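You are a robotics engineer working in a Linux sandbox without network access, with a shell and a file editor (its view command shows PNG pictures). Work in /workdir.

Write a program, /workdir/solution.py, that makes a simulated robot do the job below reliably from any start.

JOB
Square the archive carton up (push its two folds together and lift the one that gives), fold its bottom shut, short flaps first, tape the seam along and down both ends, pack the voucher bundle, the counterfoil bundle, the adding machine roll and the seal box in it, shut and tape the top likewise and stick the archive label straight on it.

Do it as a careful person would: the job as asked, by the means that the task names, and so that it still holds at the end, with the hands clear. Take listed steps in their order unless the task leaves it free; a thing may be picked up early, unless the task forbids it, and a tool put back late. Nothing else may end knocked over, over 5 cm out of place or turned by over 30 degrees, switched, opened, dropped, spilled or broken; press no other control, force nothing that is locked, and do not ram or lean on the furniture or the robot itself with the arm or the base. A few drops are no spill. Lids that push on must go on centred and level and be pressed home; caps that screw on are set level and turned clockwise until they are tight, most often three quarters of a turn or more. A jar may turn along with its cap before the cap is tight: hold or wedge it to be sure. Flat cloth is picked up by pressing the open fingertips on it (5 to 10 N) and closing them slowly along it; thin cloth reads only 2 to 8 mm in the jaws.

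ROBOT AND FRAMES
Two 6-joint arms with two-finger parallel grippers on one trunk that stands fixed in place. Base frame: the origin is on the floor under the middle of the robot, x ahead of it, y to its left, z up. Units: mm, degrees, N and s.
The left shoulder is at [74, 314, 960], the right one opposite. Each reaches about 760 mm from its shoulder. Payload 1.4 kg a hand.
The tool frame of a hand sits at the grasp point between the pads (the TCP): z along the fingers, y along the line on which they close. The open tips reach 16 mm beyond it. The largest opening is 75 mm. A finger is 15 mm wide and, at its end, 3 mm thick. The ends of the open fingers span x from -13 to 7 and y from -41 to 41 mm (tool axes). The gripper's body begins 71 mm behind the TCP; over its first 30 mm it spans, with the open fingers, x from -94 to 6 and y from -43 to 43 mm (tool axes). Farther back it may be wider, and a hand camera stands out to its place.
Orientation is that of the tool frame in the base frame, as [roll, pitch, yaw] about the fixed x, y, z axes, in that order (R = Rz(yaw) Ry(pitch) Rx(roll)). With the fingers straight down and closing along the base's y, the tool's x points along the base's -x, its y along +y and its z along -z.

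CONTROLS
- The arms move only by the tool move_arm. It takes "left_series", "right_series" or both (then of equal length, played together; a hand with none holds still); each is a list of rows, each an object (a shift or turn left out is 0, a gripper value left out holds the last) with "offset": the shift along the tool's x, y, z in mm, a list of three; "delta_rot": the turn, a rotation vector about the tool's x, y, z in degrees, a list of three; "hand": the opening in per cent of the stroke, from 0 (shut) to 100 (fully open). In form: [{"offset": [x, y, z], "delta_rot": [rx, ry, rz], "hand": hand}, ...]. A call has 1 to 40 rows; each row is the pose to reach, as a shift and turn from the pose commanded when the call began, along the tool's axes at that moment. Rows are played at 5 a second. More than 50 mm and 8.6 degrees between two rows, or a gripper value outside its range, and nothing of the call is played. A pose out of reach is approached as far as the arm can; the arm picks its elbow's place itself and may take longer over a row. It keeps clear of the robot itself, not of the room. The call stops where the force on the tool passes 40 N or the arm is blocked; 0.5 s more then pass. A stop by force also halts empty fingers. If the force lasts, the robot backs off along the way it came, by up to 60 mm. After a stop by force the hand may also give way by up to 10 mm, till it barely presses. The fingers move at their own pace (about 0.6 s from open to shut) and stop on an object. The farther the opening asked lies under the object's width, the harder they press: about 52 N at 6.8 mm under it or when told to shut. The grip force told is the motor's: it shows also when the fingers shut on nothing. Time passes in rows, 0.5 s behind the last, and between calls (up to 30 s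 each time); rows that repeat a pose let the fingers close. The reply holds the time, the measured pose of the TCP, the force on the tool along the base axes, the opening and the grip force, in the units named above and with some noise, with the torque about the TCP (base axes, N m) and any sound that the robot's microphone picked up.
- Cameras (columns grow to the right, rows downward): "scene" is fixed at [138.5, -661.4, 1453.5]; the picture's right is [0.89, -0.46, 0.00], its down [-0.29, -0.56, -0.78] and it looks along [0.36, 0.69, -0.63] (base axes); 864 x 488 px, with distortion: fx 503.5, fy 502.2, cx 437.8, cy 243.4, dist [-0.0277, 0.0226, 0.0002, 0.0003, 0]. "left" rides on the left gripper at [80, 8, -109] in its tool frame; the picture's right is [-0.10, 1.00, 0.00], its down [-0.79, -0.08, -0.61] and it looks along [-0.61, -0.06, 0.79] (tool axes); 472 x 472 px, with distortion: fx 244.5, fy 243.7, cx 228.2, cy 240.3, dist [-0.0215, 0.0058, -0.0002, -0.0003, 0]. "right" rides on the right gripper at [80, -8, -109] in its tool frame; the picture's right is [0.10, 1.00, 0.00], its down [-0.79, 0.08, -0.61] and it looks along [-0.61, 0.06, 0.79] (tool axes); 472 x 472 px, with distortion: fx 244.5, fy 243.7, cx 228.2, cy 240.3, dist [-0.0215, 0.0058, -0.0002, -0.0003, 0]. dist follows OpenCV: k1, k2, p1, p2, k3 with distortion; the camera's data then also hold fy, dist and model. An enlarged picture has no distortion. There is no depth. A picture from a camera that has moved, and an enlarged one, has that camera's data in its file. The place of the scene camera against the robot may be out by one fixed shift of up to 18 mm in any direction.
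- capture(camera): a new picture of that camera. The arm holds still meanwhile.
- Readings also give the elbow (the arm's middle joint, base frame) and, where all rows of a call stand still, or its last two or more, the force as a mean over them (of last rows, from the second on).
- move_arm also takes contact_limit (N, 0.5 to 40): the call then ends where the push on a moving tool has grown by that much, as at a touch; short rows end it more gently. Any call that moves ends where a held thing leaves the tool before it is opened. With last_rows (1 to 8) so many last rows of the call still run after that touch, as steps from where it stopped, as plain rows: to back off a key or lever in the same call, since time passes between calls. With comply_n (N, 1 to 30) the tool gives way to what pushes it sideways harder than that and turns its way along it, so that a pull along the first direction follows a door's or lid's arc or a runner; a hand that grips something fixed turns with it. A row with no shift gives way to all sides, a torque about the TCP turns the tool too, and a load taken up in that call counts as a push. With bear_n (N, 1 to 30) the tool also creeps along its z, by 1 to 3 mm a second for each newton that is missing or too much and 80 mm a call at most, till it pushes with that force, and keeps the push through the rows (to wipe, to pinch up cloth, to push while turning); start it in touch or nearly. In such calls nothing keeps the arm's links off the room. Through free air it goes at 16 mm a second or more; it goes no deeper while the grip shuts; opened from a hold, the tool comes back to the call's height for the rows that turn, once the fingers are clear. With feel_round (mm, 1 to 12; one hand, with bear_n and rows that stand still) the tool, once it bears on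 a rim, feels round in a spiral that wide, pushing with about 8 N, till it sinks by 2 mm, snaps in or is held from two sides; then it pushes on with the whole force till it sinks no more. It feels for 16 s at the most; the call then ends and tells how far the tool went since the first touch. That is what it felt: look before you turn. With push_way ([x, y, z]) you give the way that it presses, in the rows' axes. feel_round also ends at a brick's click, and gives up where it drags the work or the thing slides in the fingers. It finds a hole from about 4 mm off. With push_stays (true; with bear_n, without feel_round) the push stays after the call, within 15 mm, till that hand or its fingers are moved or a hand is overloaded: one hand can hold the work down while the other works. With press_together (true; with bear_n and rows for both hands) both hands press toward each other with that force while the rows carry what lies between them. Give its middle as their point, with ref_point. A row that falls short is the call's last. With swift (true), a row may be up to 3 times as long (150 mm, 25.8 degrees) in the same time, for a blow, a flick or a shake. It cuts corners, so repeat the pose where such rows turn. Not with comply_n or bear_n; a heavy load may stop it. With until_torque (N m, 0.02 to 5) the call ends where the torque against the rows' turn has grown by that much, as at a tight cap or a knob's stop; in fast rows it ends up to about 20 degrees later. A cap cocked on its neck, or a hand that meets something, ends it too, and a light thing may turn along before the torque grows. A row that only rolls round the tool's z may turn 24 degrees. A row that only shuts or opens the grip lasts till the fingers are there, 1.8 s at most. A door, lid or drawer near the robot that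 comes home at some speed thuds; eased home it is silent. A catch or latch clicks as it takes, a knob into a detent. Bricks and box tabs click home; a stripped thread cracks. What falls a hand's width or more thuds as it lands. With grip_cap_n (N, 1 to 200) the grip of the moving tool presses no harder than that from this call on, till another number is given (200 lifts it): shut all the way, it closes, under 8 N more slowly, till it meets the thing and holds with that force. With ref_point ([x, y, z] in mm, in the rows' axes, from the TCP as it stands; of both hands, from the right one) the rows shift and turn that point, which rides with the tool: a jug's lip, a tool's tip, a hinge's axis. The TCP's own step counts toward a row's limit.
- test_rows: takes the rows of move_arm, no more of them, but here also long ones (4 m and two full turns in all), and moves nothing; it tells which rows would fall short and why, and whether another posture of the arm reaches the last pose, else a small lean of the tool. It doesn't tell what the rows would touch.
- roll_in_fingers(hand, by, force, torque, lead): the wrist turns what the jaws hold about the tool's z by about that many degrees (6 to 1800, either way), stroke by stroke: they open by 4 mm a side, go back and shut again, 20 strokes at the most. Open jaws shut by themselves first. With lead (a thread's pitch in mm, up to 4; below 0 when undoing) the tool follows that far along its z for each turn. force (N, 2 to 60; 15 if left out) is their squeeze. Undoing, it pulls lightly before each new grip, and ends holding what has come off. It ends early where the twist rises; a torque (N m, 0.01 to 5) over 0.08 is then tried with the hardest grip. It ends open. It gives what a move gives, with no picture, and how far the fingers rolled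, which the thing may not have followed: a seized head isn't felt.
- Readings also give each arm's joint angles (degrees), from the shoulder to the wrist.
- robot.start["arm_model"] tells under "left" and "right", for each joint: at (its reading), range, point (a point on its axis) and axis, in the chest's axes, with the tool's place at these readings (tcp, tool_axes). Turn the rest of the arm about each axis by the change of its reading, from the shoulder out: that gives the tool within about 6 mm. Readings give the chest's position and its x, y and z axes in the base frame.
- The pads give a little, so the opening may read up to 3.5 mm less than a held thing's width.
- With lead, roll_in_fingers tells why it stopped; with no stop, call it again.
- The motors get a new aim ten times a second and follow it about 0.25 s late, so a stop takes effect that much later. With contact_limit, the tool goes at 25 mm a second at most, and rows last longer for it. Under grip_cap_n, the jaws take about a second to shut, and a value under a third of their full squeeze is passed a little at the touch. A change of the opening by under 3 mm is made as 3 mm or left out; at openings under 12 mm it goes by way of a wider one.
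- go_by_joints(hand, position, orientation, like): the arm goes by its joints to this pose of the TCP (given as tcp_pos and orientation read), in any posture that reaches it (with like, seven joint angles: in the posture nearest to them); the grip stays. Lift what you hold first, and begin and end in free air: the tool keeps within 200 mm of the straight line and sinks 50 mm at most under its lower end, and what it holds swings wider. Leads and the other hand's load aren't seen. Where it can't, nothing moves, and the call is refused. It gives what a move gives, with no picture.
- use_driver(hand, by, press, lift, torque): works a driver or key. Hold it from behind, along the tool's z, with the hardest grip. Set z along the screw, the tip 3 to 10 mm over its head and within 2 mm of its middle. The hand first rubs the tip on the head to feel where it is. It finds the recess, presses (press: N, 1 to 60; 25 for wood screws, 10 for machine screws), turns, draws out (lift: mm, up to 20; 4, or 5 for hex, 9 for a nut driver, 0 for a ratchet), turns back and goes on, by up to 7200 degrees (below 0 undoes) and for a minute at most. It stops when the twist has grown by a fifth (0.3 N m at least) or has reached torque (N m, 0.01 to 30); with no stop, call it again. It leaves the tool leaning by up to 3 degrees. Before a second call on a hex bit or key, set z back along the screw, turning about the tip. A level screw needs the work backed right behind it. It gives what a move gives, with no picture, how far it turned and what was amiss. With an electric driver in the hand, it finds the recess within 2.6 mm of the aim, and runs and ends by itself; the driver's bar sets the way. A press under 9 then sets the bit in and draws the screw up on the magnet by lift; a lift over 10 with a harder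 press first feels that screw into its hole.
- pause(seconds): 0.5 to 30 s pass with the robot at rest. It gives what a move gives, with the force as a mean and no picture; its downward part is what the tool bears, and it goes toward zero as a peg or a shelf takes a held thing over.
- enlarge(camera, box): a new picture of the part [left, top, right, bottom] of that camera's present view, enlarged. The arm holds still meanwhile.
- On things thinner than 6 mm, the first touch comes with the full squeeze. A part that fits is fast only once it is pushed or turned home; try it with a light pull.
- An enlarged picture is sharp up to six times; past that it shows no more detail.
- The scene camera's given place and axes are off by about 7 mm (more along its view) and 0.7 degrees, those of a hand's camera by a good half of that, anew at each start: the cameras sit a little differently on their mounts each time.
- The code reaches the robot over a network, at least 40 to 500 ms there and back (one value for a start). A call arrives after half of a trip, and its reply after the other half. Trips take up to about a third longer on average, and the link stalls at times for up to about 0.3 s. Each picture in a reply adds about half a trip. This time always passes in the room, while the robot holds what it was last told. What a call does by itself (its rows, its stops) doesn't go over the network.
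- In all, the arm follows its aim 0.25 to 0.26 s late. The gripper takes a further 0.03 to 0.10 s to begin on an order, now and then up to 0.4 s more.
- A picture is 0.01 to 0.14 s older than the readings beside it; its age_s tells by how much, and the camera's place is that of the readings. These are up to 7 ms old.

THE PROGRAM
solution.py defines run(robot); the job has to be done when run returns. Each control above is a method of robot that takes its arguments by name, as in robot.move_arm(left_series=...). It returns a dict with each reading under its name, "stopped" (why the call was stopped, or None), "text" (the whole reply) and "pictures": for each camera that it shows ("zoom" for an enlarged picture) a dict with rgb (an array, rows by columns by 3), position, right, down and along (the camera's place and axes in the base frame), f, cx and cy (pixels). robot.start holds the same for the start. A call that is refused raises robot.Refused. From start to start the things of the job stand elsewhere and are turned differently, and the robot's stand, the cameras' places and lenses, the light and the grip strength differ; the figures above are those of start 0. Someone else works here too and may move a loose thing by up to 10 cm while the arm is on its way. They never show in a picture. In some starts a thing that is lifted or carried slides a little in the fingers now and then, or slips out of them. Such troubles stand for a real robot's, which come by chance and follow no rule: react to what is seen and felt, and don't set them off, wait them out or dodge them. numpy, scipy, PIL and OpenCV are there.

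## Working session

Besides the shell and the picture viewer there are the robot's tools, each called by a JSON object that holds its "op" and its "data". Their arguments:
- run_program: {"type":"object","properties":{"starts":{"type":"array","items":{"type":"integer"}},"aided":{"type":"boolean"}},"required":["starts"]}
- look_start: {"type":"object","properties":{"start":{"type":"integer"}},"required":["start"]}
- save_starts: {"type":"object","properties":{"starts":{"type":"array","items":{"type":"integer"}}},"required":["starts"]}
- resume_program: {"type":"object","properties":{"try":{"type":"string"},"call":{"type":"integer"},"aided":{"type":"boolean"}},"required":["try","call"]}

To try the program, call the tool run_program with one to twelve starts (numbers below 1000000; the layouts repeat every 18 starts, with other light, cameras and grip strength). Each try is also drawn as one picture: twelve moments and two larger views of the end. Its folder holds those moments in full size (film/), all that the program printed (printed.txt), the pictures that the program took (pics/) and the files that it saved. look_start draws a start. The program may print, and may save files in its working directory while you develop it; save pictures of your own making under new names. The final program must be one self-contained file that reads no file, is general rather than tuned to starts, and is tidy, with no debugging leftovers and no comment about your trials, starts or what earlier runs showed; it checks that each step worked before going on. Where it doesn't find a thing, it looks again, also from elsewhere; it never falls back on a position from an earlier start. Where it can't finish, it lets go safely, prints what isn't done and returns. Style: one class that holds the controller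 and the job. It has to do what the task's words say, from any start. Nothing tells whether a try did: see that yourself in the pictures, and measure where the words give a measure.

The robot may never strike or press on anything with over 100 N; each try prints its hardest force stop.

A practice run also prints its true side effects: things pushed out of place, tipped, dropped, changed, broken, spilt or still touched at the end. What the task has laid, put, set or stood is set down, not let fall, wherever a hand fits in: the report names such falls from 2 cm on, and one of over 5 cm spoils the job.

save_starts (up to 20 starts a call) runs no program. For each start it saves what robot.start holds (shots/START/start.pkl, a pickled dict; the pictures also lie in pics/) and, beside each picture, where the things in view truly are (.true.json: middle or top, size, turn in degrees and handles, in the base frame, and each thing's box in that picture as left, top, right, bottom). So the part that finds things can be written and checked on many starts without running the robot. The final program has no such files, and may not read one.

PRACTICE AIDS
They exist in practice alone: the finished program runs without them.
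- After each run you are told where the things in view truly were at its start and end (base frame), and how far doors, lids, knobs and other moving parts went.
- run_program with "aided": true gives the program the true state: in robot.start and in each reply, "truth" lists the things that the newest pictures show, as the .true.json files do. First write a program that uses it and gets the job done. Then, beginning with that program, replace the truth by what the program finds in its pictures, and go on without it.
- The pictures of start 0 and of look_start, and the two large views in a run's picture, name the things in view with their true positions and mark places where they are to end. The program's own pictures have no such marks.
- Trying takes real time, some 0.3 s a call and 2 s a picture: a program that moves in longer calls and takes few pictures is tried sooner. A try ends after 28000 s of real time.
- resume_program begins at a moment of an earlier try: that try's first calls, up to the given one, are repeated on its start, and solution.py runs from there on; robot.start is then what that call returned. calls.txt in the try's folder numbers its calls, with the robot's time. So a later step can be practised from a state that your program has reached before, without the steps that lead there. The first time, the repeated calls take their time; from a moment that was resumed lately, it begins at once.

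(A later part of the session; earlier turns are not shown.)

```bash
cd /workdir; cat src/a_head.py src/a_shapes.py
```

```text
"""Erect, pack, tape and label the archive carton with two soft arms.

Units are mm, degrees and N. A pose is a 4 x 4 matrix in the base frame. The carton's frame
is level and lies at its middle, with y along its length.
"""
import itertools
from collections import namedtuple
from contextlib import suppress
from types import SimpleNamespace

import cv2
import numpy as np
from scipy.ndimage import map_coordinates
from scipy.spatial.distance import cdist
from scipy.spatial.transform import Rotation

HANDS = ('left', 'right')
SIDE = {'left': 1, 'right': -1}
OTHER = {'left': 'right', 'right': 'left'}
SHUT = dict.fromkeys(HANDS, 0)
FREE = dict.fromkeys(HANDS, (0, 0, 0))
TIP = (0, 0, 14)

# Arm: degrees per N m that the servos give and that the links bend unseen by the readings; the gears' play.
GIVE = np.degrees(1 / np.array([80, 80, 80, 12, 10.5, 10]))
FLEX = np.array([0, .055, .05, .3, .5, 0])
PLAY = np.array([0, 0, 0, .18, .14, 0])
# The arm is unsteady with its elbow straighter than this.
LEAST_ELBOW = 32
POSTURES = ([0, 40, 90, 0, 90, 0], [0, 40, 90, 0, 90, 90], [0, 40, 90, 0, 90, -90],
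            [0, 60, 60, -40, 30, 0], [0, 60, 60, -40, 150, 0])
PARKED = np.array([-15., 10, 100, 65, 90, 0])
# Postures from which either arm sees the desk.
SURVEY = ([41, -14, 87, 79, 117, 90], [-42, 39, 85, 84, 28, 90], [-53, 19, 109, 81, 27, 58],
          [64, -18, 131, 76, 154, -42], [-7, 9, 148, -65, 55, -53], [-54, -23, 104, 68, 26, -90],
          [-20, 20, 103, 79, 35, -111], [5, 20, 95, 62, 90, 0])
# Balls (x, y, z, radius) that fill a finger and the gripper's body, in the tool frame.
FINGER = np.array([[2, 0, 11, 4], [0, 0, -2, 7], [-2, 0, -18, 9], [-20, 0, -16, 7], [-4, 0, -38, 11],
                   [-26, 0, -38, 11], [-46, 0, -38, 9], [-70, 0, -54, 11]], float)
PALM = np.array([[x, y, -77, 17] for x in (-77, -43, -9) for y in (-28, 0, 28)]
                + [[-44, 0, z, 30] for z in (-110, -140, -170)] + [[-44, y, -108, 12] for y in (-38, 38)]
                + [[84, 0, -116, 20], [55, 0, -116, 10], [30, 0, -118, 10], [5, 0, -120, 10]], float)
# What a hand holds, in the tool frame: balls that fill it, its weight and where that acts, and its working point.
# It was taken at the pose rest.
Load = namedtuple('Load', 'name balls weight middle contact rest')
NO_LOAD = Load(None, np.zeros((0, 4)), 0, (0, 0, 0), (0, 0, 12), None)

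DESK, BOARD = 750, 762
# Heights of the carton's middle: lying, standing on its open flaps, and standing on its shut bottom.
LYING, ON_FLAPS, UPRIGHT = DESK + 77, DESK + 121.3, DESK + 47.3
LID = 47.3
# An end of the carton: how far its (short, long) flaps are folded.
OPEN, HALF_FOLDED, FOLDED, TAPED = (0, 0), (90, 0), (90, 50), (90, 90)
# Colours as parts of the leaflet's white.
WHITE, TAN, TAPE, RED = (1.15, 1.19, 1.24), (.86, .74, .57), (.86, .6, .26), (.9, .31, .28)
GOODS = {'voucher bundle': ((112, 50, 28), (1.08, .78, .45)), 'counterfoil bundle': ((96, 44, 24), (.72, .86, 1.02)),
         'adding machine roll': ((53, 53, 38), WHITE), 'seal box': ((70, 40, 30), (.48, .77, .55))}
# Their places in the carton (x, y, height over its floor), and how the hand leans to set them there.
BERTHS = dict(zip(GOODS, ((33, 5, 0, 10), (-25, 5, 0, -6), (31, 12, 28, 8), (-25, 8, 24, -5))))


def vec(*values):
    return np.array(values, float)


def unit(v):
    v = np.asarray(v, float)
    return v / np.linalg.norm(v, axis=-1, keepdims=True)


def cross(a, b):
    return vec(a[1] * b[2] - a[2] * b[1], a[2] * b[0] - a[0] * b[2], a[0] * b[1] - a[1] * b[0])


def sin(degrees):
    return np.sin(np.radians(degrees))


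def cos(degrees):
    return np.cos(np.radians(degrees))


def rot(x=0., y=0., z=0.):
    """The rotation matrix of a rotation vector."""
    return cv2.Rodrigues(np.radians(vec(x, y, z)))[0]


def rotvec(matrix):
    v = vec(matrix[2, 1] - matrix[1, 2], matrix[0, 2] - matrix[2, 0], matrix[1, 0] - matrix[0, 1]) / 2
    sine, cosine = np.linalg.norm(v), (np.trace(matrix) - 1) / 2
    if cosine < -.99:
        return Rotation.from_matrix(matrix).as_rotvec(degrees=True)
    return np.degrees(v * (np.arctan2(sine, cosine) / sine if sine > 1e-12 else 1))


def pose(rotation, position=(0, 0, 0), point=None):
    """The pose with this rotation whose own point (else its origin) lies at position."""
    result = np.eye(4)
    result[:3, :3], result[:3, 3] = rotation, position
    if point is not None:
        result[:3, 3] -= rotation @ vec(*point)
    return result


def frame(x=0., y=0., z=0., yaw=0.):
    return pose(rot(z=yaw), (x, y, z))


def nudge(six):
    return pose(rot(*six[:3]), six[3:6])


def inverse(p):
    return pose(p[:3, :3].T, -p[:3, 3] @ p[:3, :3])


def apply(p, points):
    return np.asarray(points, float) @ p[:3, :3].T + p[:3, 3]


def yaw_of(p):
    return np.degrees(np.arctan2(p[1, 0], p[0, 0]))


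def shifted(p, x=0., y=0., z=0.):
    return frame(x, y, z) @ p


def backed(p, distance):
    """A tool pose drawn back along its fingers."""
    return p @ frame(z=-distance)


def turned(p, vector):
    """A pose turned about its own origin by a rotation vector in base axes."""
    return pose(rot(*vector) @ p[:3, :3], p[:3, 3])


def blend(a, b, t):
    turn = rot(*rotvec(a[:3, :3].T @ b[:3, :3]) * t)
    return pose(a[:3, :3] @ turn, a[:3, 3] * (1 - t) + b[:3, 3] * t)


def apart(a, b):
    """The distance and the angle between two poses."""
    return vec(np.linalg.norm(a[:3, 3] - b[:3, 3]), np.linalg.norm(rotvec(a[:3, :3].T @ b[:3, :3])))


def facing(z, x):
    """The rotation with this z axis whose x axis is as near to x as can be."""
    z, x = unit(z), vec(*x)
    x = unit(x - z * (x @ z))
    return np.c_[x, cross(z, x), z]


def leaning(heading, lean, roll=0.):
    """Fingers that point down and, by the angle lean, toward heading; unrolled, the camera is below."""
    return rot(z=heading) @ rot(y=-lean) @ np.diag([-1., 1, -1]) @ rot(z=roll)


def both(function):
    return {hand: function(hand) for hand in HANDS}


def project(shot, points):
    """The pixels at which a picture shows points."""
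    local = (np.asarray(points, float) - shot.pose[:3, 3]) @ shot.pose[:3, :3]
    depth = np.maximum(local[..., 2], 1e-3)
    x, y = np.clip(local[..., 0] / depth, -3, 3), np.clip(local[..., 1] / depth, -3, 3)
    k1, k2, p1, p2 = shot.dist[:4]
    r = x * x + y * y
    gain = 1 + k1 * r + k2 * r * r
    return np.stack([shot.lens[0, 2] + shot.lens[0, 0] * (x * gain + 2 * p1 * x * y + p2 * (r + 2 * x * x)),
                     shot.lens[1, 2] + shot.lens[1, 1] * (y * gain + p1 * (r + 2 * y * y) + 2 * p2 * x * y)], -1)


def rectify(shot, image, plane, size, step):
    """An image of a picture as it looks on the xy plane of a pose, at step mm a pixel."""
    u, v = np.meshgrid(np.arange(0, size[0], step), np.arange(0, size[1], step))
    pixels = project(shot, apply(plane, np.stack([u, v, 0 * u], -1))).astype(np.float32)
    return cv2.remap(image, pixels[..., 0], pixels[..., 1], cv2.INTER_LINEAR)


def least_squares(errors, x, prior, sigma, scale, rounds):
    """Robust Gauss-Newton fit of errors(x), drawn toward a prior; also the errors that are left."""
    x, sigma = np.array(x, float), np.asarray(sigma, float)
    for _ in range(rounds):
        error = errors(x)
        slope = np.array([(errors(x + step) - error) / 1e-3 for step in 1e-3 * np.eye(len(x))])
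        weighted = slope / (1 + (error / scale) ** 2)
        x -= np.linalg.solve(weighted @ slope.T + np.diag(sigma ** -2.), weighted @ error + (x - prior) / sigma ** 2)
    return x, errors(x)


def slab(x, y, z):
    """A level rectangle over these ranges of x and y."""
    return vec((x[0], y[0], z), (x[1], y[0], z), (x[1], y[1], z), (x[0], y[1], z))


def upright(x, half_width, low, high):
    """An upright rectangle that faces along x."""
    return vec((x, -half_width, low), (x, half_width, low), (x, half_width, high), (x, -half_width, high))


def disc(x, y, z, radius):
    angles = np.arange(0, 360, 22.5)
    return np.c_[x + radius * cos(angles), y + radius * sin(angles), 0 * angles + z]


def prism(top, height, colour):
    """The faces of a solid, each with its colour; only the top's is known."""
    bottom = top - (0, 0, height)
    return [(top, colour)] + [(vec(top[i - 1], top[i], bottom[i], bottom[i - 1]), None) for i in range(len(top))]


def good_shape(size, colour):
    x, y, z = size
    return prism(disc(0, 0, z, x / 2) if x == y else slab((-x / 2, x / 2), (-y / 2, y / 2), z), z, colour)


def tube_shape(top=OPEN, bottom=OPEN):
    """The carton about its middle, with its (short, long) flaps folded by so many degrees at either end."""
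    faces = []
    for yaw, half_width, out, hinge, kind in ((0, 113, 78, 45, 1), (90, 78, 113, 42, 0),
                                              (180, 113, 78, 45, 1), (270, 78, 113, 42, 0)):
        high, low = (LID if end == TAPED else hinge + 76 * (end[kind] == 0) for end in (top, bottom))
        parts = [(upright(out, half_width, -low, high), TAN)]
        for up, end in ((1, top), (-1, bottom)):
            angle, edge = end[kind], vec(0, half_width - 4, 0)
            root = vec(out - 1.5 * sin(angle), 0, up * (hinge + 2 * sin(angle)))
            tip = root + 76 * vec(-sin(angle), 0, up * cos(angle))
            if end != TAPED:
                parts += [(vec(root - edge, root + edge, tip + edge, tip - edge), TAN)] * (angle > 0)
            elif kind:
                parts += [(slab((24, out), (-113, 113), up * LID), TAN)]
            else:
                parts += [(slab((0, out), (-24, 24), up * LID), TAPE), (upright(out, 24, -up * 10, up * LID), TAPE)]
        faces += [(part @ rot(z=yaw).T, colour) for part, colour in parts]
    return faces


def placed(shape, p):
    return [(apply(p, face), colour) for face, colour in shape]


def corners(shape):
    return np.vstack([face for face, _ in shape])


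def lying(shape):
    """A shape laid down with its top toward the robot."""
    return placed(shape, pose(rot(y=-90)))


# The leaflet leans back, about here, behind the place of work.
LEAFLET = pose(facing((-cos(31), 0, sin(31)), (0, -1, 0)), (735, -80, 883))
LEAFLET_SHAPE = [(slab((-210, 210), (-151, 151), 0), (1, 1, 1))]
FLAT_SHAPE = [(slab(x, y, z), TAN) for x, y, z in (
    ((-45, 45), (-260, -40), 12), ((-121, -45), (-258, -42), 12), ((45, 121), (-258, -42), 12),
    ((-42, 42), (-40, 110), 9), ((-118, -42), (-38, 108), 9), ((42, 118), (-38, 108), 9),
    ((-121, 121), (-108, 108), 2), ((-118, 118), (-258, -112), 3))]
LABEL_SHAPE = [(slab((-57, 57), (-38, 38), 0), WHITE)]
GUN_SHAPE = [(disc(-105.5, 58.5, 24, 36.5), RED), (disc(-105.5, 58.5, 23.5, 54), None),
             *prism(slab((-291, -170), (21, 41), 14), 30, RED)]
GUN_BALLS = vec((0, 0, -12, 16), (0, 0, 12, 16), (-12, 24, 0, 14), (-105, 57, 0, 54), (-240, 32, 0, 22),
                (-280, 32, 0, 25), (-50, 20, 0, 26))
GUN_GRASP = pose(facing((0, 0, -1), (1, 0, 0)), (-193, 32, 4))
FINGER_EDGES = np.vstack([np.linspace(vec(*a) * (1, side, 1), vec(*b) * (1, side, 1), 40) for side in (1, -1)
                          for a, b in (((7, 3, 15), (7, 20, -60)), ((-2, 3, 14), (-57, 12, -40)))])


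def samples(shape, eye, spacing):
    """Points that the eye sees on the shape's edges, with their directions, and on its faces, with their colours."""
    edges, spots = [], []
    for face, colour in shape:
        for a, b in zip(face, np.roll(face, 1, axis=0)):
            count = max(1, round(np.linalg.norm(b - a) / spacing))
            edges += [[*a + (b - a) * (i + .5) / count, *unit(b - a)] for i in range(count)]
        if colour is not None:
            spots += [[*face.mean(0) + part * (corner - face.mean(0)), *colour]
                      for corner in face[::len(face) // 4] for part in (.45, .8)]
    points = np.array(edges + spots)
    seen, sights = np.ones(len(points), bool), points[:, :3] - eye
    for face, _ in shape:
        normal = unit(cross(face[1] - face[0], face[2] - face[1]))
        depth = (face[0] - eye) @ normal / (sights @ normal + 1e-9)
        inward = unit(np.cross(normal, np.roll(face, -1, axis=0) - face))
        inside = ((eye + sights * depth[:, None]) @ inward.T - (face * inward).sum(1)).min(1) > 0
        seen &= ~(inside & ((1 - depth) * abs(sights @ normal) > 1.8))
    return points[:len(edges)][seen[:len(edges)]], points[len(edges):][seen[len(edges):]]
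```

```bash
cd /workdir; cat src/b_motion.py
```

```text
class CartonJob:
    """The controller of both arms, their eyes and the job. A step that goes wrong raises RuntimeError."""

    def __init__(self, robot):
        self.robot = robot
        self.arms = both(lambda hand: self.read_model(robot.start, hand))
        self.scene = SimpleNamespace(mount=np.eye(4), shot=None)
        self.obstacles, self.white = {}, {}
        self.places, self.shapes, self.latest = {}, {}, []
        self.note(robot.start)
        for hand in HANDS:
            self.adopt(hand)
        self.scene.shot = self.read_picture('scene', robot.start['pictures']['scene'])

    # ------------------------------------------------------------------ the arms' model

    @staticmethod
    def read_model(start, hand):
        model, joints, chest = start['arm_model'][hand], [0, 1, 3, 4, 5, 6], vec(*start['chest position'])
        u, _, vt = np.linalg.svd(np.array(model['tool_axes']).T)
        limits = np.array(model['range'], float)[joints].T
        limits[0, 2] = LEAST_ELBOW
        return SimpleNamespace(
            zero=np.array(model['at'])[joints], limits=limits,
            points=np.array(model['point'])[joints] + chest, axes=unit(np.array(model['axis'])[joints]),
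            tool=pose(u @ vt, model['tcp'] + chest), offsets=np.zeros(6), base=np.zeros(3), flex=1.,
            mount=np.eye(4), load=NO_LOAD)

    def links(self, hand, q):
        """How each link has moved from the model's posture."""
        arm, link, links = self.arms[hand], np.eye(4), []
        for axis, point, angle in zip(arm.axes, arm.points, q - arm.zero):
            link = link @ pose(rot(*axis * angle), point, point)
            links.append(link)
        return links

    def read_pose(self, hand, q):
        """The tool's pose as the robot reads it at these joint angles."""
        return self.links(hand, q)[-1] @ self.arms[hand].tool

    def sag(self, hand, q):
        """The angles by which the links bend under their own weight."""
        arm, links = self.arms[hand], self.links(hand, q)
        centres = np.vstack([(arm.points[1:4] + arm.points[2:5]) / 2, arm.points[5],
                             arm.points[5] + 50 * arm.tool[:3, 2]])
        torque, moment, mass = np.zeros(6), np.zeros(3), 0
        for i, link_mass in ((5, .7), (4, .4), (3, .45), (2, 1.), (1, 1.5)):
            moment, mass = moment + link_mass * apply(links[i], centres[i - 1]), mass + link_mass
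            lever = (moment - mass * apply(links[i], arm.points[i])) / 1000
            torque[i] = cross(lever, (0, 0, -9.81)) @ (links[i][:3, :3] @ arm.axes[i])
        return FLEX * torque + PLAY * np.tanh(torque / .1)

    def bend(self, hand, q):
        return self.arms[hand].offsets + self.arms[hand].flex * self.sag(hand, q)

    def true_pose(self, hand, q):
        return shifted(self.read_pose(hand, q + self.bend(hand, q)), *self.arms[hand].base)

    def jacobian(self, hand, q, point=(0, 0, 0)):
        """The tool's pose, and how a point of it shifts (m) and turns for a radian of each joint."""
        arm, links = self.arms[hand], self.links(hand, q)
        tool = links[-1] @ arm.tool
        place, columns = apply(tool, point), []
        for link, axis, on_axis in zip(links, arm.axes, arm.points):
            axis = link[:3, :3] @ axis
            columns.append([*cross(axis, place - apply(link, on_axis)) / 1000, *axis])
        return tool, np.array(columns).T

    def inverse_kinematics(self, hand, target, q, rounds=30):
        """The joint angles near q for a true pose, and by how much they miss it; the turn yields before the place."""
        arm = self.arms[hand]
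        low, high = arm.limits + vec([3], [-3])
        q = np.clip(q, low, high)
        for i in range(rounds):
            if i < 2 or i % 3 == 0:
                bend = self.bend(hand, q)
            tool, slope = self.jacobian(hand, q + bend)
            slope *= vec(1000, 1000, 1000, 35, 35, 35)[:, None]
            shift, turn = target[:3, 3] - arm.base - tool[:3, 3], rotvec(target[:3, :3] @ tool[:3, :3].T)
            error, step = np.r_[shift, 35 * np.radians(turn)], np.zeros(6)
            for _ in range(2):
                slope[:, (q <= low) & (step < 0) | (q >= high) & (step > 0)] = 0
                damping = 20 + 30 * np.linalg.norm(error)
                step = np.degrees(np.linalg.solve(slope.T @ slope + damping * np.eye(6), slope.T @ error))
            if abs(step).max() < .01:
                break
            q = np.clip(q + step * min(1, 25 / abs(step).max()), low, high)
        return q, vec(np.linalg.norm(shift), np.linalg.norm(turn))

    def posture(self, hand, target):
        """The best joint angles for a pose, and by how much they miss it."""
        arm = self.arms[hand]
        reach = target[:3, 3] - arm.points[0]
        heading = vec(-SIDE[hand] * np.degrees(np.arctan2(reach[1], reach[0])), 0, 0, 0, 0, 0)
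        found = []
        for seed in (arm.goal_q, *(heading + p for p in POSTURES)):
            found.append(self.inverse_kinematics(hand, target, seed))
            if found[-1][1].sum() < 1:
                break
        return min(found, key=lambda item: item[1].sum())

    def strain(self, hand, way, room=6, opening=None, others=None):
        """How badly the hand would follow these poses: 0 if it reaches all of them with room to spare."""
        q, worst = self.posture(hand, way[0])[0], 0
        for target in way:
            q, miss = self.inverse_kinematics(hand, target, q)
            worst = max(worst, miss.sum() + max(0, room - self.clearance(self.balls(hand, q, opening), others)))
        return worst

    @staticmethod
    def best(options, cost, enough=1.):
        """The first option whose cost is small enough, else the one that costs least."""
        tried = []
        for option in options:
            tried.append((cost(option), len(tried), option))
            if tried[-1][0] <= enough:
                break
        return min(tried)[2]

    def balls(self, hand, q, opening=None):
        """Balls that fill the arm and what it holds; those of the two fingers come first."""
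        arm = self.arms[hand]
        links = self.links(hand, q + arm.offsets)
        opening = arm.opening if opening is None else opening
        spread = np.outer(opening / 2 + .6 * FINGER[:, 3], (0, 1, 0, 0))
        tool = np.vstack([FINGER + spread, FINGER - spread, PALM, arm.load.balls])
        tool[:, :3] = apply(links[-1] @ arm.tool, tool[:, :3])
        _, shoulder, elbow, wrist, knuckle, _ = map(apply, links, arm.points)
        housing = elbow + 50 * cross(unit(wrist - elbow), links[2][:3, :3] @ arm.axes[2])
        balls = np.vstack([tool, [*knuckle, 40], [*knuckle - 40 * links[4][:3, :3] @ arm.axes[4], 38],
                           np.c_[np.linspace(housing, wrist, 6), [74, 72, 60, 50, 44, 42]],
                           np.c_[np.linspace(shoulder, elbow, 5), [48, 48, 46, 52, 70]]])
        return balls + (*arm.base, 0)

    def add_obstacle(self, name, p, points):
        """Keep clear of the box, square to the pose p, that holds these points of its frame."""
        low, high = np.min(points, axis=0), np.max(points, axis=0)
        self.obstacles[name] = (p @ frame(*(low + high) / 2), (high - low) / 2)

    def clearance(self, balls, others=None):
        """The least room between these balls and the obstacles or other balls."""
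        room = 999
        for centre, half in self.obstacles.values():
            outside = abs((balls[:, :3] - centre[:3, 3]) @ centre[:3, :3]) - half
            distance = np.linalg.norm(np.maximum(outside, 0), axis=1) + np.minimum(outside.max(1), 0)
            room = min(room, (distance - balls[:, 3]).min())
        if others is not None:
            room = min(room, (cdist(balls[:, :3], others[:, :3]) - balls[:, 3:] - others[:, 3]).min())
        return room

    # ------------------------------------------------------------------ motion

    def call(self, control, **arguments):
        reply = getattr(self.robot, control)(**arguments)
        self.note(reply)
        if reply['stopped']:
            for hand in HANDS:
                self.adopt(hand)
                if f'({hand} hand): the held thing left' in reply['stopped']:
                    self.release(hand)
            raise RuntimeError(reply['stopped'])
        return reply

    def note(self, reply):
        for hand, arm in self.arms.items():
            if hand + '_tcp_pos' in reply:
                arm.q = np.array(reply[hand + '_joint angles'])[[0, 1, 3, 4, 5, 6]]
                arm.opening, arm.force = reply[hand + '_opening'], vec(*reply[hand + '_wrist_force'])

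    def where(self, hand):
        return self.true_pose(hand, self.arms[hand].q)

    def goal(self, hand):
        return self.true_pose(hand, self.arms[hand].goal_q)

    def held_up(self, hand):
        return self.where(hand)[2, 3] - self.goal(hand)[2, 3]

    def adopt(self, hand):
        """Take the measured pose as the commanded one, as the robot does at a stop."""
        arm = self.arms[hand]
        arm.goal_q, arm.command, arm.exact = arm.q.copy(), self.read_pose(hand, arm.q), False
        arm.push, arm.trim, arm.next_trim = np.zeros(3), np.zeros(6), np.zeros(6)

    def release(self, hand):
        """Note that what the hand held now lies beneath it."""
        arm, (x, y, _) = self.arms[hand], self.where(hand)[:3, 3]
        if arm.load.name in GOODS:
            board, half = self.obstacles['goods board']
            height = BOARD if (abs(apply(inverse(board), (x, y, 0))) < half)[:2].all() else DESK
            self.places[arm.load.name] = pose(self.places[arm.load.name][:3, :3], (x, y, height))
        arm.load = NO_LOAD

    def anchor(self, hand):
        """In free air, give an absolute command, so that the commanded pose is known exactly."""
        arm = self.arms[hand]
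        command = self.command(hand, arm.goal_q, np.zeros(3), np.zeros(6))
        angles = Rotation.from_matrix(command[:3, :3]).as_euler('xyz', degrees=True)
        try:
            self.call('go_by_joints', hand=hand, position=command[:3, 3].tolist(), orientation=angles.tolist(),
                      like=np.insert(arm.goal_q, 2, 0).tolist())
        except self.robot.Refused:
            return
        arm.command, arm.exact = command, True
        arm.push, arm.trim, arm.next_trim = np.zeros(3), np.zeros(6), np.zeros(6)

    def command(self, hand, q, push, trim):
        """The pose to command so that the soft arm, at q, carries its load and pushes with this force."""
        load = self.arms[hand].load
        torque = push @ self.jacobian(hand, q, load.contact)[1][:3]
        if load.weight:
            torque += load.weight * self.jacobian(hand, q, load.middle)[1][2]
        return self.read_pose(hand, q + GIVE * torque + trim)

    def firm(self, hand, normal=None):
        """With the next move, make up for the arm's lag, except along the normal of what it touches."""
        arm = self.arms[hand]
        lag = arm.goal_q - arm.q
        if normal is not None:
            slope = normal @ self.jacobian(hand, arm.q, arm.load.contact)[1][:3]
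            lag = lag - GIVE * slope * (slope @ lag) / (slope @ (GIVE * slope))
        most = GIVE * (8, 8, 8, 2, 2, 2)
        arm.next_trim = np.clip(arm.trim + .8 * lag, -most, most)

    def plan(self, ways, speed, spin, least):
        """The joint angles of each row along straight lines through the hands' waypoints."""
        count = max(map(len, ways.values()))
        ways = {hand: [self.goal(hand)] + way + way[-1:] * (count - len(way)) for hand, way in ways.items()}
        rows = {hand: [self.arms[hand].goal_q] for hand in ways}
        for i in range(count):
            length = max((apart(*way[i:i + 2]) * 5 / (speed, spin)).max() for way in ways.values())
            steps = max(least, int(np.ceil(length - 1e-3)))
            for (hand, way), j in itertools.product(ways.items(), range(steps)):
                target = blend(way[i], way[i + 1], (j + 1) / steps)
                q, miss = self.inverse_kinematics(hand, target, rows[hand][-1])
                if (miss > (10, 35)).any():
                    raise RuntimeError(f'the {hand} hand cannot reach {target[:3, 3].round()}')
                rows[hand].append(q)
        return rows

    def move(self, left=None, right=None, speed=200, spin=40, least=1, **options):
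        """Move the hands along straight lines through true poses, one or a list of them for each."""
        ways = {hand: way if isinstance(way, list) else [way]
                for hand, way in zip(HANDS, (left, right)) if way is not None}
        self.play(self.plan(ways, speed, spin, least), **options)

    def play(self, rows, push=None, opening=None, hold=0, **options):
        """Play rows of joint angles. A hand's push (N) grows evenly on the way and stays after it."""
        states = {}
        for hand, angles in rows.items():
            arm = self.arms[hand]
            force = (push or {}).get(hand, arm.push)
            if not np.any(force) and np.any(arm.push):
                arm.next_trim = np.zeros(6)
            states[hand] = np.c_[angles, np.linspace(np.r_[arm.push, arm.trim], np.r_[force, arm.next_trim],
                                                     len(angles))]
        steps = [both(lambda hand: (None, self.arms[hand].command))]
        for i in range(1, len(angles)):
            for parts in itertools.count(1):
                new = [{hand: (state, self.command(hand, *np.split(state, (6, 9))))
                        for hand, state in ((h, s[i - 1] + (s[i] - s[i - 1]) * t) for h, s in states.items())}
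                       for t in np.linspace(0, 1, parts + 1)[1:]]
                if parts > 8 or all((apart(a[hand][1], b[hand][1]) < (49, 8.4)).all()
                                    for a, b in zip(steps[-1:] + new, new) for hand in rows):
                    break
            steps += new
        steps = steps[1:] + steps[-1:] * hold
        for chunk in np.array_split(steps, -(-len(steps) // 40)):
            series = {hand + '_series': [self.row(hand, step[hand][1], opening) for step in chunk] for hand in rows}
            self.call('move_arm', **series, **options)
            for hand in rows:
                arm = self.arms[hand]
                (arm.goal_q, arm.push, arm.trim), arm.command = np.split(chunk[-1][hand][0], (6, 9)), chunk[-1][hand][1]

    def row(self, hand, command, opening):
        change = inverse(self.arms[hand].command) @ command
        row = {'offset': change[:3, 3].tolist(), 'delta_rot': rotvec(change[:3, :3]).tolist()}
        if opening and hand in opening:
            row['hand'] = float(np.clip(opening[hand] / .75, 0, 100))
        return row

    def grip(self, hand, opening, cap=200):
        """Open the fingers to so many mm, or shut them with a force of cap at most."""
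        arm = self.arms[hand]
        self.call('move_arm', grip_cap_n=cap, **{hand + '_series': [self.row(hand, arm.command, {hand: opening})]})
        return arm.opening

    def route(self, hand, start, end, opening, others):
        """Postures that lead from start to end, clear of the obstacles and of other balls."""
        arm, ends = self.arms[hand], (start, end)
        rooms = [self.clearance(self.balls(hand, q, opening), others) for q in ends]

        def clear(way):
            return all(self.clearance(self.balls(hand, q, opening), others)
                       >= min(18, *(room - 1 + abs(q - e).max() / 2 for room, e in zip(rooms, ends)))
                       for a, b in zip(way, way[1:]) for q in np.linspace(a, b, int(abs(b - a).max() / 3) + 2)[1:])

        def detours():
            yield []
            for d in (40, 80, 130, 190):
                up, back = ([self.inverse_kinematics(hand, away(self.true_pose(hand, q)), q)[0] for q in ends]
                            for away in (lambda p: shifted(p, -.2 * d, 0, d), lambda p: backed(p, .6 * d)))
                yield from (up[:1], up[1:], up, [back[0], up[1]], [up[0], back[1]], back)
            random = np.random.default_rng(0)
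            for _ in range(300):
                spread = random.uniform(.3, 1.5) * vec(15, 25, 25, 25, 20, 15)
                yield [np.clip(random.normal(q, spread), arm.limits[0] + 3, arm.limits[1] - 3) for q in ends]

        for via in detours():
            if clear([start, *via, end]):
                return np.array([start, *via, end])
        raise RuntimeError(f'the {hand} hand finds no free way')

    def travel(self, left=None, right=None, opening=None):
        """Go through free air to a pose or a posture for each hand; an idle hand makes room."""
        ends = {hand: end if np.ndim(end) == 1 else self.posture(hand, end)[0]
                for hand, end in zip(HANDS, (left, right)) if end is not None}
        for hand, arm in self.arms.items():
            if hand not in ends and not (arm.push.any() or arm.load.name) and abs(arm.goal_q - PARKED).max() > 10:
                ends[hand] = PARKED
        widths = both(lambda hand: max(self.arms[hand].opening, (opening or {}).get(hand, 0)))
        now = both(lambda hand: self.arms[hand].goal_q)

        def leg(hands, postures):
            still = self.balls(OTHER[hands[0]], postures[OTHER[hands[0]]]) if len(hands) == 1 else None
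            ways = {hand: self.route(hand, postures[hand], ends[hand], widths[hand], still) for hand in hands}
            turns = {hand: np.r_[0, np.cumsum(abs(np.diff(ways[hand], axis=0)).max(1) + 1e-6)] for hand in hands}
            count = int(max(turn[-1] for turn in turns.values()) / 7) + 3
            return {hand: np.array([np.interp(np.linspace(0, turn[-1], count), turn, joint)
                                    for joint in ways[hand].T]).T for hand, turn in turns.items()}

        legs = [leg(list(ends), now)]
        if len(ends) == 2:
            rooms = [self.room_between(*pair) for pair in zip(*map(legs[0].get, HANDS))]
            if min(rooms) < min(15, rooms[0] - 2, rooms[-1] - 2):
                first = max(HANDS, key=lambda hand: self.room_between(**{**now, hand: ends[hand]}))
                legs = [leg([first], now), leg([OTHER[first]], {**now, first: ends[first]})]
        for hand in ends:
            self.arms[hand].next_trim = np.zeros(6)
        for rows in legs:
            self.play(rows, opening=opening, push=FREE)
        for hand in ends:
            if not self.arms[hand].exact and self.clearance(self.balls(hand, ends[hand])) > 12:
                self.anchor(hand)

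    def room_between(self, left, right):
        a, b = self.balls('left', left), self.balls('right', right)
        return (cdist(a[:, :3], b[:, :3]) - a[:, 3:] - b[:, 3]).min()

    # ------------------------------------------------------------------ pictures

    def read_picture(self, camera, picture):
        u, _, vt = np.linalg.svd(np.c_[picture['right'], picture['down'], picture['along']])
        lens = np.array([[picture['f'], 0, picture['cx']], [0, picture.get('fy', picture['f']), picture['cy']],
                         [0, 0, 1]])
        shot = SimpleNamespace(camera=camera, rgb=np.ascontiguousarray(picture['rgb']), lens=lens,
                               dist=vec(*picture.get('dist', [0] * 5)), told=pose(u @ vt, picture['position']),
                               q=both(lambda hand: self.arms[hand].q), free=None,
                               opening=both(lambda hand: self.arms[hand].opening))
        if camera != 'scene':
            shot.told = inverse(self.read_pose(camera, shot.q[camera])) @ shot.told
        self.place_picture(shot)
        return shot

    def camera_pose(self, shot):
        if shot.camera == 'scene':
            return shot.told @ self.scene.mount
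        return self.true_pose(shot.camera, shot.q[shot.camera]) @ shot.told @ self.arms[shot.camera].mount

    def place_picture(self, shot):
        """Work out the camera's true pose, and which pixels the arms leave free."""
        shot.pose, free = self.camera_pose(shot), np.ones(shot.rgb.shape[:2], np.uint8)
        if shot.camera != 'scene':
            tool = self.true_pose(shot.camera, shot.q[shot.camera])
            finger = np.array([(9, -3, 18), (-5, -3, 18), (9, 6, 18), (-5, 6, 18), (9, -3, -60), (9, 30, -60),
                               (-96, -3, -55), (-96, 24, -55)]) + (0, shot.opening[shot.camera] / 2, 0)
            body = list(itertools.product((-96, 9), (-53, 53), (-58, -135)))
            for part in (finger, finger * (1, -1, 1), body):
                outline = cv2.convexHull(project(shot, apply(tool, part)).round().astype(np.int32))
                cv2.fillConvexPoly(free, outline, 0)
        for hand in HANDS:
            balls = self.balls(hand, shot.q[hand], shot.opening[hand])
            if hand == shot.camera:
                balls = balls[2 * len(FINGER) + len(PALM):]
            for ball in balls:
                sight = ball[:3] - shot.pose[:3, 3]
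                if sight @ shot.pose[:3, 2] > .5 * np.linalg.norm(sight) > .6 * ball[3]:
                    axes = facing(sight, shot.pose[:3, 0] + .01)[:, :2].T * (1.15 * ball[3] + 4)
                    rim = ball[:3] + np.c_[cos(np.arange(0, 360, 30)), sin(np.arange(0, 360, 30))] @ axes
                    cv2.fillConvexPoly(free, np.clip(project(shot, rim), -9000, 9000).round().astype(np.int32), 0)
        shot.free = cv2.erode(free, np.ones((5, 5)), borderValue=0)

    def capture(self, hand):
        return self.read_picture(hand, self.call('capture', camera=hand)['pictures'][hand])

    def enlarge(self, centre, radius):
        """Pictures of a place by the scene camera: one, or none if it does not see the place."""
        shot = self.scene.shot
        self.place_picture(shot)
        size, pixel = shot.rgb.shape[1::-1], project(shot, centre)
        half = shot.lens[0, 0] * radius / np.linalg.norm(shot.pose[:3, 3] - centre)
        low, high = np.clip([pixel - half, pixel + half], 0, size).astype(int)
        if min(high - low) < max(20, half / 2):
            return []
        reply = self.call('enlarge', camera='scene', box=[*low.tolist(), *high.tolist()])
        return [self.read_picture('scene', reply['pictures']['zoom'])]

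    def survey(self):
        """Pictures of the desk from many postures, taken well above anything that stands on it."""
        self.add_obstacle('deck', frame(), ((-150, -500, 600), (150, 500, 890)))
        self.add_obstacle('desk', frame(), ((250, -1000, 600), (1200, 1000, DESK + 100)))
        self.add_obstacle('leaflet', LEAFLET, ((-360, -170, 45), (360, 170, 65)))
        shots = []
        for i, q in enumerate(SURVEY):
            self.travel(vec(*q), vec(*q), SHUT)
            shots += [self.capture(hand) for hand in HANDS]
            if i in (3, 5):
                shots += self.enlarge(vec(740, -70, 880), 300) + self.enlarge(vec(470, -90, 770), 520)
        return shots
```

```bash
cd /workdir; cat src/c_calibration.py src/d_sight.py
```

```text
    # ------------------------------------------------------------------ calibration

    @staticmethod
    def features(shot, plane, size):
        """Features of a plane in a picture: their places on it, their rays and their descriptors."""
        step = 1.2
        grey = cv2.cvtColor(shot.rgb, cv2.COLOR_RGB2GRAY).astype(np.float32)
        view, free = (rectify(shot, image, plane, size, step) for image in (grey, shot.free))
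        free = cv2.erode(free, np.ones((9, 9)))
        if free.sum() < 3000:
            return None
        view = 255 * np.clip(view / np.percentile(view[free > 0], 98), 0, 1) ** .8
        sift = cv2.SIFT_create(1500, contrastThreshold=.02, enable_precise_upscale=True)
        points, descriptors = sift.detectAndCompute(view.astype(np.uint8), free)
        if len(points) < 20:
            return None
        places = np.array([point.pt for point in points]) * step
        local = apply(inverse(shot.pose) @ plane, np.c_[places, np.zeros(len(places))])
        return SimpleNamespace(places=places, rays=unit(local),
                               descriptors=np.sqrt(descriptors / descriptors.sum(1, keepdims=True)))

    def match(self, shots, plane, size, reach, flat):
        """Rows (picture, ray, other picture, ray) for features that lie within reach of each other on a plane."""
        found, rows = [self.features(shot, plane, size) for shot in shots], []
        for (i, a), (j, b) in itertools.combinations(enumerate(found), 2):
            if a is None or b is None or shots[i].camera == shots[j].camera == 'scene':
                continue
            likeness = a.descriptors @ b.descriptors.T * (cdist(a.places, b.places) < reach)
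            best, (second, first) = likeness.argmax(1), np.sort(likeness, axis=1)[:, -2:].T
            good = (likeness.argmax(0)[best] == np.arange(len(best))) & (first > .88) & (1 - first < .7 * (1 - second))
            if flat and good.sum() >= 12:
                inliers = cv2.findHomography(a.places[good], b.places[best[good]], cv2.RANSAC, 2.5)[1]
                good[good] = inliers.ravel() > 0
            if good.sum() >= (12 if flat else 3):
                ends = [np.c_[np.full(good.sum(), k), rays] for k, rays in ((i, a.rays[good]), (j, b.rays[best[good]]))]
                rows.append(np.hstack(ends[::-1] if shots[j].camera == 'scene' else ends)[:30])
        return np.vstack(rows + [np.zeros((0, 8))])

    @staticmethod
    def bundle(shots, leaflet, on_leaflet, on_desk, scales):
        """The cameras' poses and the leaflet's plane that explain the matches best, whatever the arms read."""
        def unpack(x):
            cameras = np.array([shot.pose @ nudge(six) for shot, six in zip(shots, x[3:].reshape(-1, 6))])
            return cameras, leaflet @ nudge([*x[:2], 0, 0, 0, x[2]])

        def sights(cameras, rows):
            return [(cameras[k, :3, 3], np.einsum('nij,nj->ni', cameras[k, :3, :3], rays))
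                    for k, rays in ((rows[:, c].astype(int), rows[:, c + 1:c + 4]) for c in (0, 4))]

        def errors(x):
            cameras, plane = unpack(x)
            (a, u), (b, v) = sights(cameras, on_leaflet)
            spots = a + u * ((plane[:3, 3] - a) @ plane[:3, 2] / (u @ plane[:3, 2]))[:, None]
            misses = (unit(spots - b) - v).ravel()
            (a, u), (b, v) = sights(cameras, on_desk)
            base = unit(b - a)
            spans = np.sqrt(1 - ((base * u).sum(1) ** 2 + (base * v).sum(1) ** 2) / 2)
            return 244 * np.r_[misses, (np.cross(u, v) * base).sum(1) / spans]

        sigma = np.r_[1, 5, 60, [1, 1, 1, 4, 4, 4] * len(shots)]
        x = 0 * sigma
        for scale in scales:
            x = least_squares(errors, x, 0 * x, sigma, scale, 2)[0]
        return unpack(x)

    def fit_arms(self, shots, cameras, leaflet):
        """Set the errors of the arms and cameras so that they explain these poses, up to their common frame."""
        def regauged(p, x):
            middle = vec(400, 0, 1000)
            return shifted(nudge(x[:6]) @ pose(p[:3, :3], (p[:3, 3] - middle) * (1 + x[6] / 100)), *middle)

        def errors(x):
            for arm, values in zip(self.arms.values(), x[13:].reshape(2, 16)):
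                arm.offsets, arm.base, arm.mount, arm.flex = values[:6], values[6:9], nudge(values[9:15]), 1 + values[15]
            self.scene.mount = nudge(x[7:13])
            gaps = [inverse(self.camera_pose(shot)) @ regauged(camera, x) for shot, camera in zip(shots, cameras)]
            return np.ravel([[*rotvec(gap[:3, :3]) / .08, *gap[:3, 3] / (1.5 if shot.camera == 'scene' else .6)]
                             for shot, gap in zip(shots, gaps)])

        sigma = np.r_[[5] * 3, [50] * 3, 3, [.7] * 3, 10, 10, 15,
                      ([1, .6, .6, 2.5, 2.5, 2.5] + [7] * 3 + [.3] * 3 + [2.5, 2.5, 6, .15]) * 2]
        x = 0 * sigma
        for scale in (100, 8, 2):
            x, left = least_squares(errors, x, 0 * x, sigma, scale, 2)
        return regauged(leaflet, x), np.median(abs(left))

    def calibrate(self, shots):
        """Find how far the arms and the cameras truly are from their readings, from what the pictures share."""
        leaflet, on_desk = LEAFLET, np.zeros((0, 8))
        for reach, scales in ((200, (30, 6, 1.5)), (15, (2, 1, .5))):
            on_leaflet = self.match(shots, leaflet @ frame(-420, -230), (840, 460), reach, True)
            if reach < 100:
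                on_desk = self.match(shots, frame(230, -650, DESK + 25), (520, 1150), 70, False)
            cameras, leaflet = self.bundle(shots, leaflet, on_leaflet, on_desk, scales)
            matched = np.bincount(np.r_[on_leaflet, on_desk][:, [0, 4]].astype(int).ravel(), minlength=len(shots)) > 60
            leaflet, misfit = self.fit_arms(list(itertools.compress(shots, matched)), cameras[matched], leaflet)
            for shot in shots:
                self.place_picture(shot)
        if misfit > 1.5 or matched.sum() < 14:
            raise RuntimeError('the pictures do not agree with each other')
        self.learn_white(shots, leaflet)
        return leaflet

    def learn_white(self, shots, leaflet):
        """Take the leaflet's paper for white, for each camera."""
        for camera in (*HANDS, 'scene'):
            views = [(rectify(shot, shot.rgb, leaflet @ frame(-120, -100), (240, 200), 4),
                      rectify(shot, shot.free, leaflet @ frame(-120, -100), (240, 200), 4))
                     for shot in shots if shot.camera == camera]
            whites = [np.percentile(rgb[free > 0], 75, axis=0) for rgb, free in views if free.mean() > .3]
            self.white[camera] = np.median(whites or [(200, 200, 200)], axis=0).astype(np.float32)

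    # ------------------------------------------------------------------ finding things

    def likeness(self, shots, shape, p, moves, step):
        """How well the pictures show the shape at the pose p after each of these moves (x, y, z, yaw): 0 to 1."""
        turns, which = np.unique(moves[:, 3], return_inverse=True)
        turns = np.array([p[:3, :3] @ rot(z=yaw) for yaw in turns])
        centres = apply(p, moves[:, :3])
        size = np.ptp(corners(shape), axis=0).max()
        sums, counts = np.zeros((2, len(moves))), np.zeros((2, len(moves)))
        for shot in shots:
            blur = np.clip(.5 * step * shot.lens[0, 0] / np.linalg.norm(shot.pose[:3, 3] - p[:3, 3]), .6, 12)
            image = cv2.GaussianBlur(shot.rgb.astype(np.float32), (0, 0), blur) / self.white[shot.camera]
            image = np.dstack([image, shot.free.astype(np.float32)])

            def pixels(points):
                places = np.einsum('tij,nj->tni', turns, points)[which] + centres[:, None]
                return project(shot, places).astype(np.float32)

            def read(at):
                return np.vstack([cv2.remap(image, part, None, cv2.INTER_LINEAR)
                                  for part in np.array_split(at, len(at) // 30000 + 1)])

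            edges, spots = samples(shape, apply(inverse(p), shot.pose[:3, 3]), size / (8 if step > 2 else 20))
            if not len(edges) or not len(spots):
                continue
            at = pixels(edges[:, :3])
            across = (pixels(edges[:, :3] + edges[:, 3:]) - at)[..., ::-1] * np.float32([1, -1])
            across *= (.6 + blur) / (np.linalg.norm(across, axis=2, keepdims=True) + 1e-6)
            a, b, inside = read(at + across), read(at - across), read(pixels(spots[:, :3]))
            contrast = np.linalg.norm((a - b)[..., :3], axis=2)
            tint = np.log(inside[..., :3] + .03) - np.log(spots[:, 3:] + .03)
            shade = tint.mean(2, keepdims=True)
            fit = np.exp(-(((tint - shade) / .17) ** 2).sum(2) - (shade[..., 0] / .9) ** 2)
            for i, (value, free) in enumerate(((contrast / (contrast + .15), a[..., 3] * b[..., 3]),
                                               (fit, inside[..., 3]))):
                sums[i] += (value * free).mean(1)
                counts[i] += free.mean(1)
        return (.65, .35) @ (sums / (counts + .15)) * np.clip(counts[0] / .45, 0, 1)

    def locate(self, shots, shape, guess, reach=25, turn=10, lift=0):
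        """The pose near the guess at which the pictures show the shape best, and how well they do."""
        radius = np.linalg.norm(corners(shape)[:, :2], axis=1).max()

        def search(p, step, *spans):
            grids = (np.linspace(-span, span, 2 * int(np.ceil(span / unit_step - .01)) + 1)
                     for span, unit_step in zip(spans, (step, step, step, np.degrees(1.5 * step / radius))))
            moves = np.array(list(itertools.product(*grids)))
            scores, found = self.likeness(shots, shape, p, moves, step), []
            while scores.max() > -1 and len(found) < 4:
                best = moves[scores.argmax()]
                found.append((p @ frame(*best), scores.max()))
                scores[np.linalg.norm(moves[:, :2] - best[:2], axis=1) < 2.5 * step] = -1
            return found

        step = np.clip(reach / 8, 3, min(radius / 5, 13))
        found = search(guess, step, reach, reach, lift, turn)
        while step > .7:
            spans = step, step, step * (lift > 0), np.degrees(1.5 * step / radius) * (turn > 0)
            step /= 2 if step < 5 else 2.5
            found = sorted((search(p, step, *spans)[0] for p, _ in found), key=lambda item: -item[1])
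            found = found[:3 if step > 2.5 else 1]
        return found[0]

    def level(self, shots, height):
        """Shift the frame in which the arms and cameras were calibrated up by height."""
        for arm in self.arms.values():
            arm.base = arm.base + (0, 0, height)
        told = self.scene.shot.told
        self.scene.mount = inverse(told) @ shifted(told @ self.scene.mount, z=height)
        for shot in shots:
            self.place_picture(shot)

    def search(self, shots, options, turn):
        """Which of these (shape, pose) the pictures show, there or a hand's width off: (score, index, pose)."""
        found = []
        for index, (shape, guess) in enumerate(options):
            for reach, most, doubt in ((24, 12, 0), (120, 180, .03)):
                p, score = self.locate(shots, shape, guess, reach, min(turn, most))
                found.append((score - doubt, index, p))
        return max(found, key=lambda item: item[0])

    def hide_behind_carton(self, shots, place):
        """Do not use the scene camera's pixels where the carton stands in front of a place."""
        centre, half = self.obstacles['carton']
        box = apply(centre, half * list(itertools.product((-1, 1), repeat=3)))
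        for shot in shots:
            if shot.camera == 'scene' and np.diff(cdist([shot.pose[:3, 3]], [centre[:3, 3], place])) > 50:
                cv2.fillConvexPoly(shot.free, cv2.convexHull(project(shot, box).round().astype(np.int32)), 0)

    def viewpoints(self, hands, centre, distance, attempt):
        """Postures with room round them from which the hands' cameras see a place; others at each attempt."""
        postures, others = {}, None
        for hand in hands:
            options = (pose(leaning(-SIDE[hand] * (heading + (0, -22, 18)[attempt % 3]), lean), centre,
                            (15, 0, distance * part - 109))
                       for part in (1, .85, 1.15) for lean in (48, 38, 58, 28) for heading in (62, 45, 25, 80, 0))
            view = self.best(options, lambda p: self.strain(hand, [p], 25, 0, others), 3)
            postures[hand] = self.posture(hand, view)[0]
            others = self.balls(hand, postures[hand], 0)
        return postures

    def find(self, name, options, hands=HANDS, turn=25, shots=None):
        """Look for a thing, from several sides if need be; note where it is, and tell which (shape, pose) it has."""
        guess = options[0][1]
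        points = np.vstack([apply(p, corners(shape)) for shape, p in options])
        centre, radius = (points.min(0) + points.max(0)) / 2, np.linalg.norm(np.ptp(points, axis=0)) / 2
        self.add_obstacle(name, guess, apply(inverse(guess), points))
        for attempt in range(4):
            if attempt or not shots:
                distance = np.clip(2.1 * radius + 40 * attempt, 280, 400)
                postures = self.viewpoints(hands, centre, distance, attempt)
                if not self.attempt(self.travel, *map(postures.get, HANDS), SHUT):
                    continue
                shots = [self.capture(hand) for hand in hands] + self.enlarge(centre, radius + 120)
            if 'carton' in self.obstacles:
                self.hide_behind_carton(shots, centre)
            score, index, p = self.search(shots, options, turn)
            expected = (apart(p, options[index][1]) < (8, 5)).all()
            if score + .06 * expected > {'carton': .32, 'label': .55}.get(name, .37):
                self.places[name], self.shapes[name], self.latest = p, options[index][0], shots
                self.add_obstacle(name, p, corners(self.shapes[name]))
                return index
        raise RuntimeError(f'the {name} is not to be seen')

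    def look_round(self):
        """Calibrate, find all things of the job and choose the place of work between them."""
        shots = self.survey()
        leaflet = self.calibrate(shots)
        shots = [shots[i] for i in (0, 1, 2, 3, 4, 5, 6, 7, 10, 11, -2, -1)]
        label = self.locate(shots, LABEL_SHAPE, frame(405, -375, 834), 190, 10)[0]
        label = self.locate(shots, LABEL_SHAPE, label, 12, 4, 18)[0]
        self.level(shots, 840 - label[2, 3])
        leaflet = self.locate(shots, LEAFLET_SHAPE, shifted(leaflet, z=840 - label[2, 3]), 200, 3)[0]
        self.add_obstacle('leaflet', leaflet, ((-210, -160, -20), (210, 151, 0)))
        self.add_obstacle('desk', frame(), ((250, -1000, 600), (1200, 1000, DESK)))
        self.find('label', [(LABEL_SHAPE, shifted(label, z=840 - label[2, 3]))], ['right'], 10, shots)
        feeder = self.places['feeder'] = shifted(self.places['label'], z=DESK - 840)
        self.add_obstacle('feeder', feeder, ((-33, -60, 0), (86, 60, 87)))
        self.add_obstacle('tape board', feeder, ((-58, -235, 0), (222, 95, 12)))
        self.add_obstacle('tape sign', feeder, ((212, -235, 0), (222, 95, 28)))
        self.find('gun', [(GUN_SHAPE, feeder @ frame(97, -213, 41, -90))], ['right'], 15, shots)
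        for name, good in GOODS.items():
            turn = 0 if good[0][0] == good[0][1] else 90
            guess = self.locate(shots, good_shape(*good), frame(510, 270, BOARD), 200, turn)[0]
            self.find(name, [(good_shape(*good), guess)], ['left'], turn, shots)
        voucher, counterfoil = (self.places[name][:3, 3] for name in list(GOODS)[:2])
        board = pose(facing((0, 0, 1), voucher - counterfoil), (voucher + counterfoil) / 2)
        self.add_obstacle('goods board', board, ((-142, -80, -12), (142, 80, 0)))
        self.find('carton', [(FLAT_SHAPE, frame(455, 40, DESK))], HANDS, 35, shots)

        right = feeder[1, 3] + 95
        left = apply(board, [(x, y, 0) for x in (-140, 140) for y in (-80, 80)])[:, 1].min()
        near, far = feeder[0, 3] - 88, apply(leaflet, (0, -151, 0))[0]
        y = right + 288 + np.clip((left - right - 460) / 3, 0, 20)
        self.places['flat'] = frame(min(480 - .3 * max(y, 0), far - 130), y, DESK)
        self.places['work'] = frame(np.clip(440, near + 112, far - 150), np.clip(-30, right + 144, left - 146))
```

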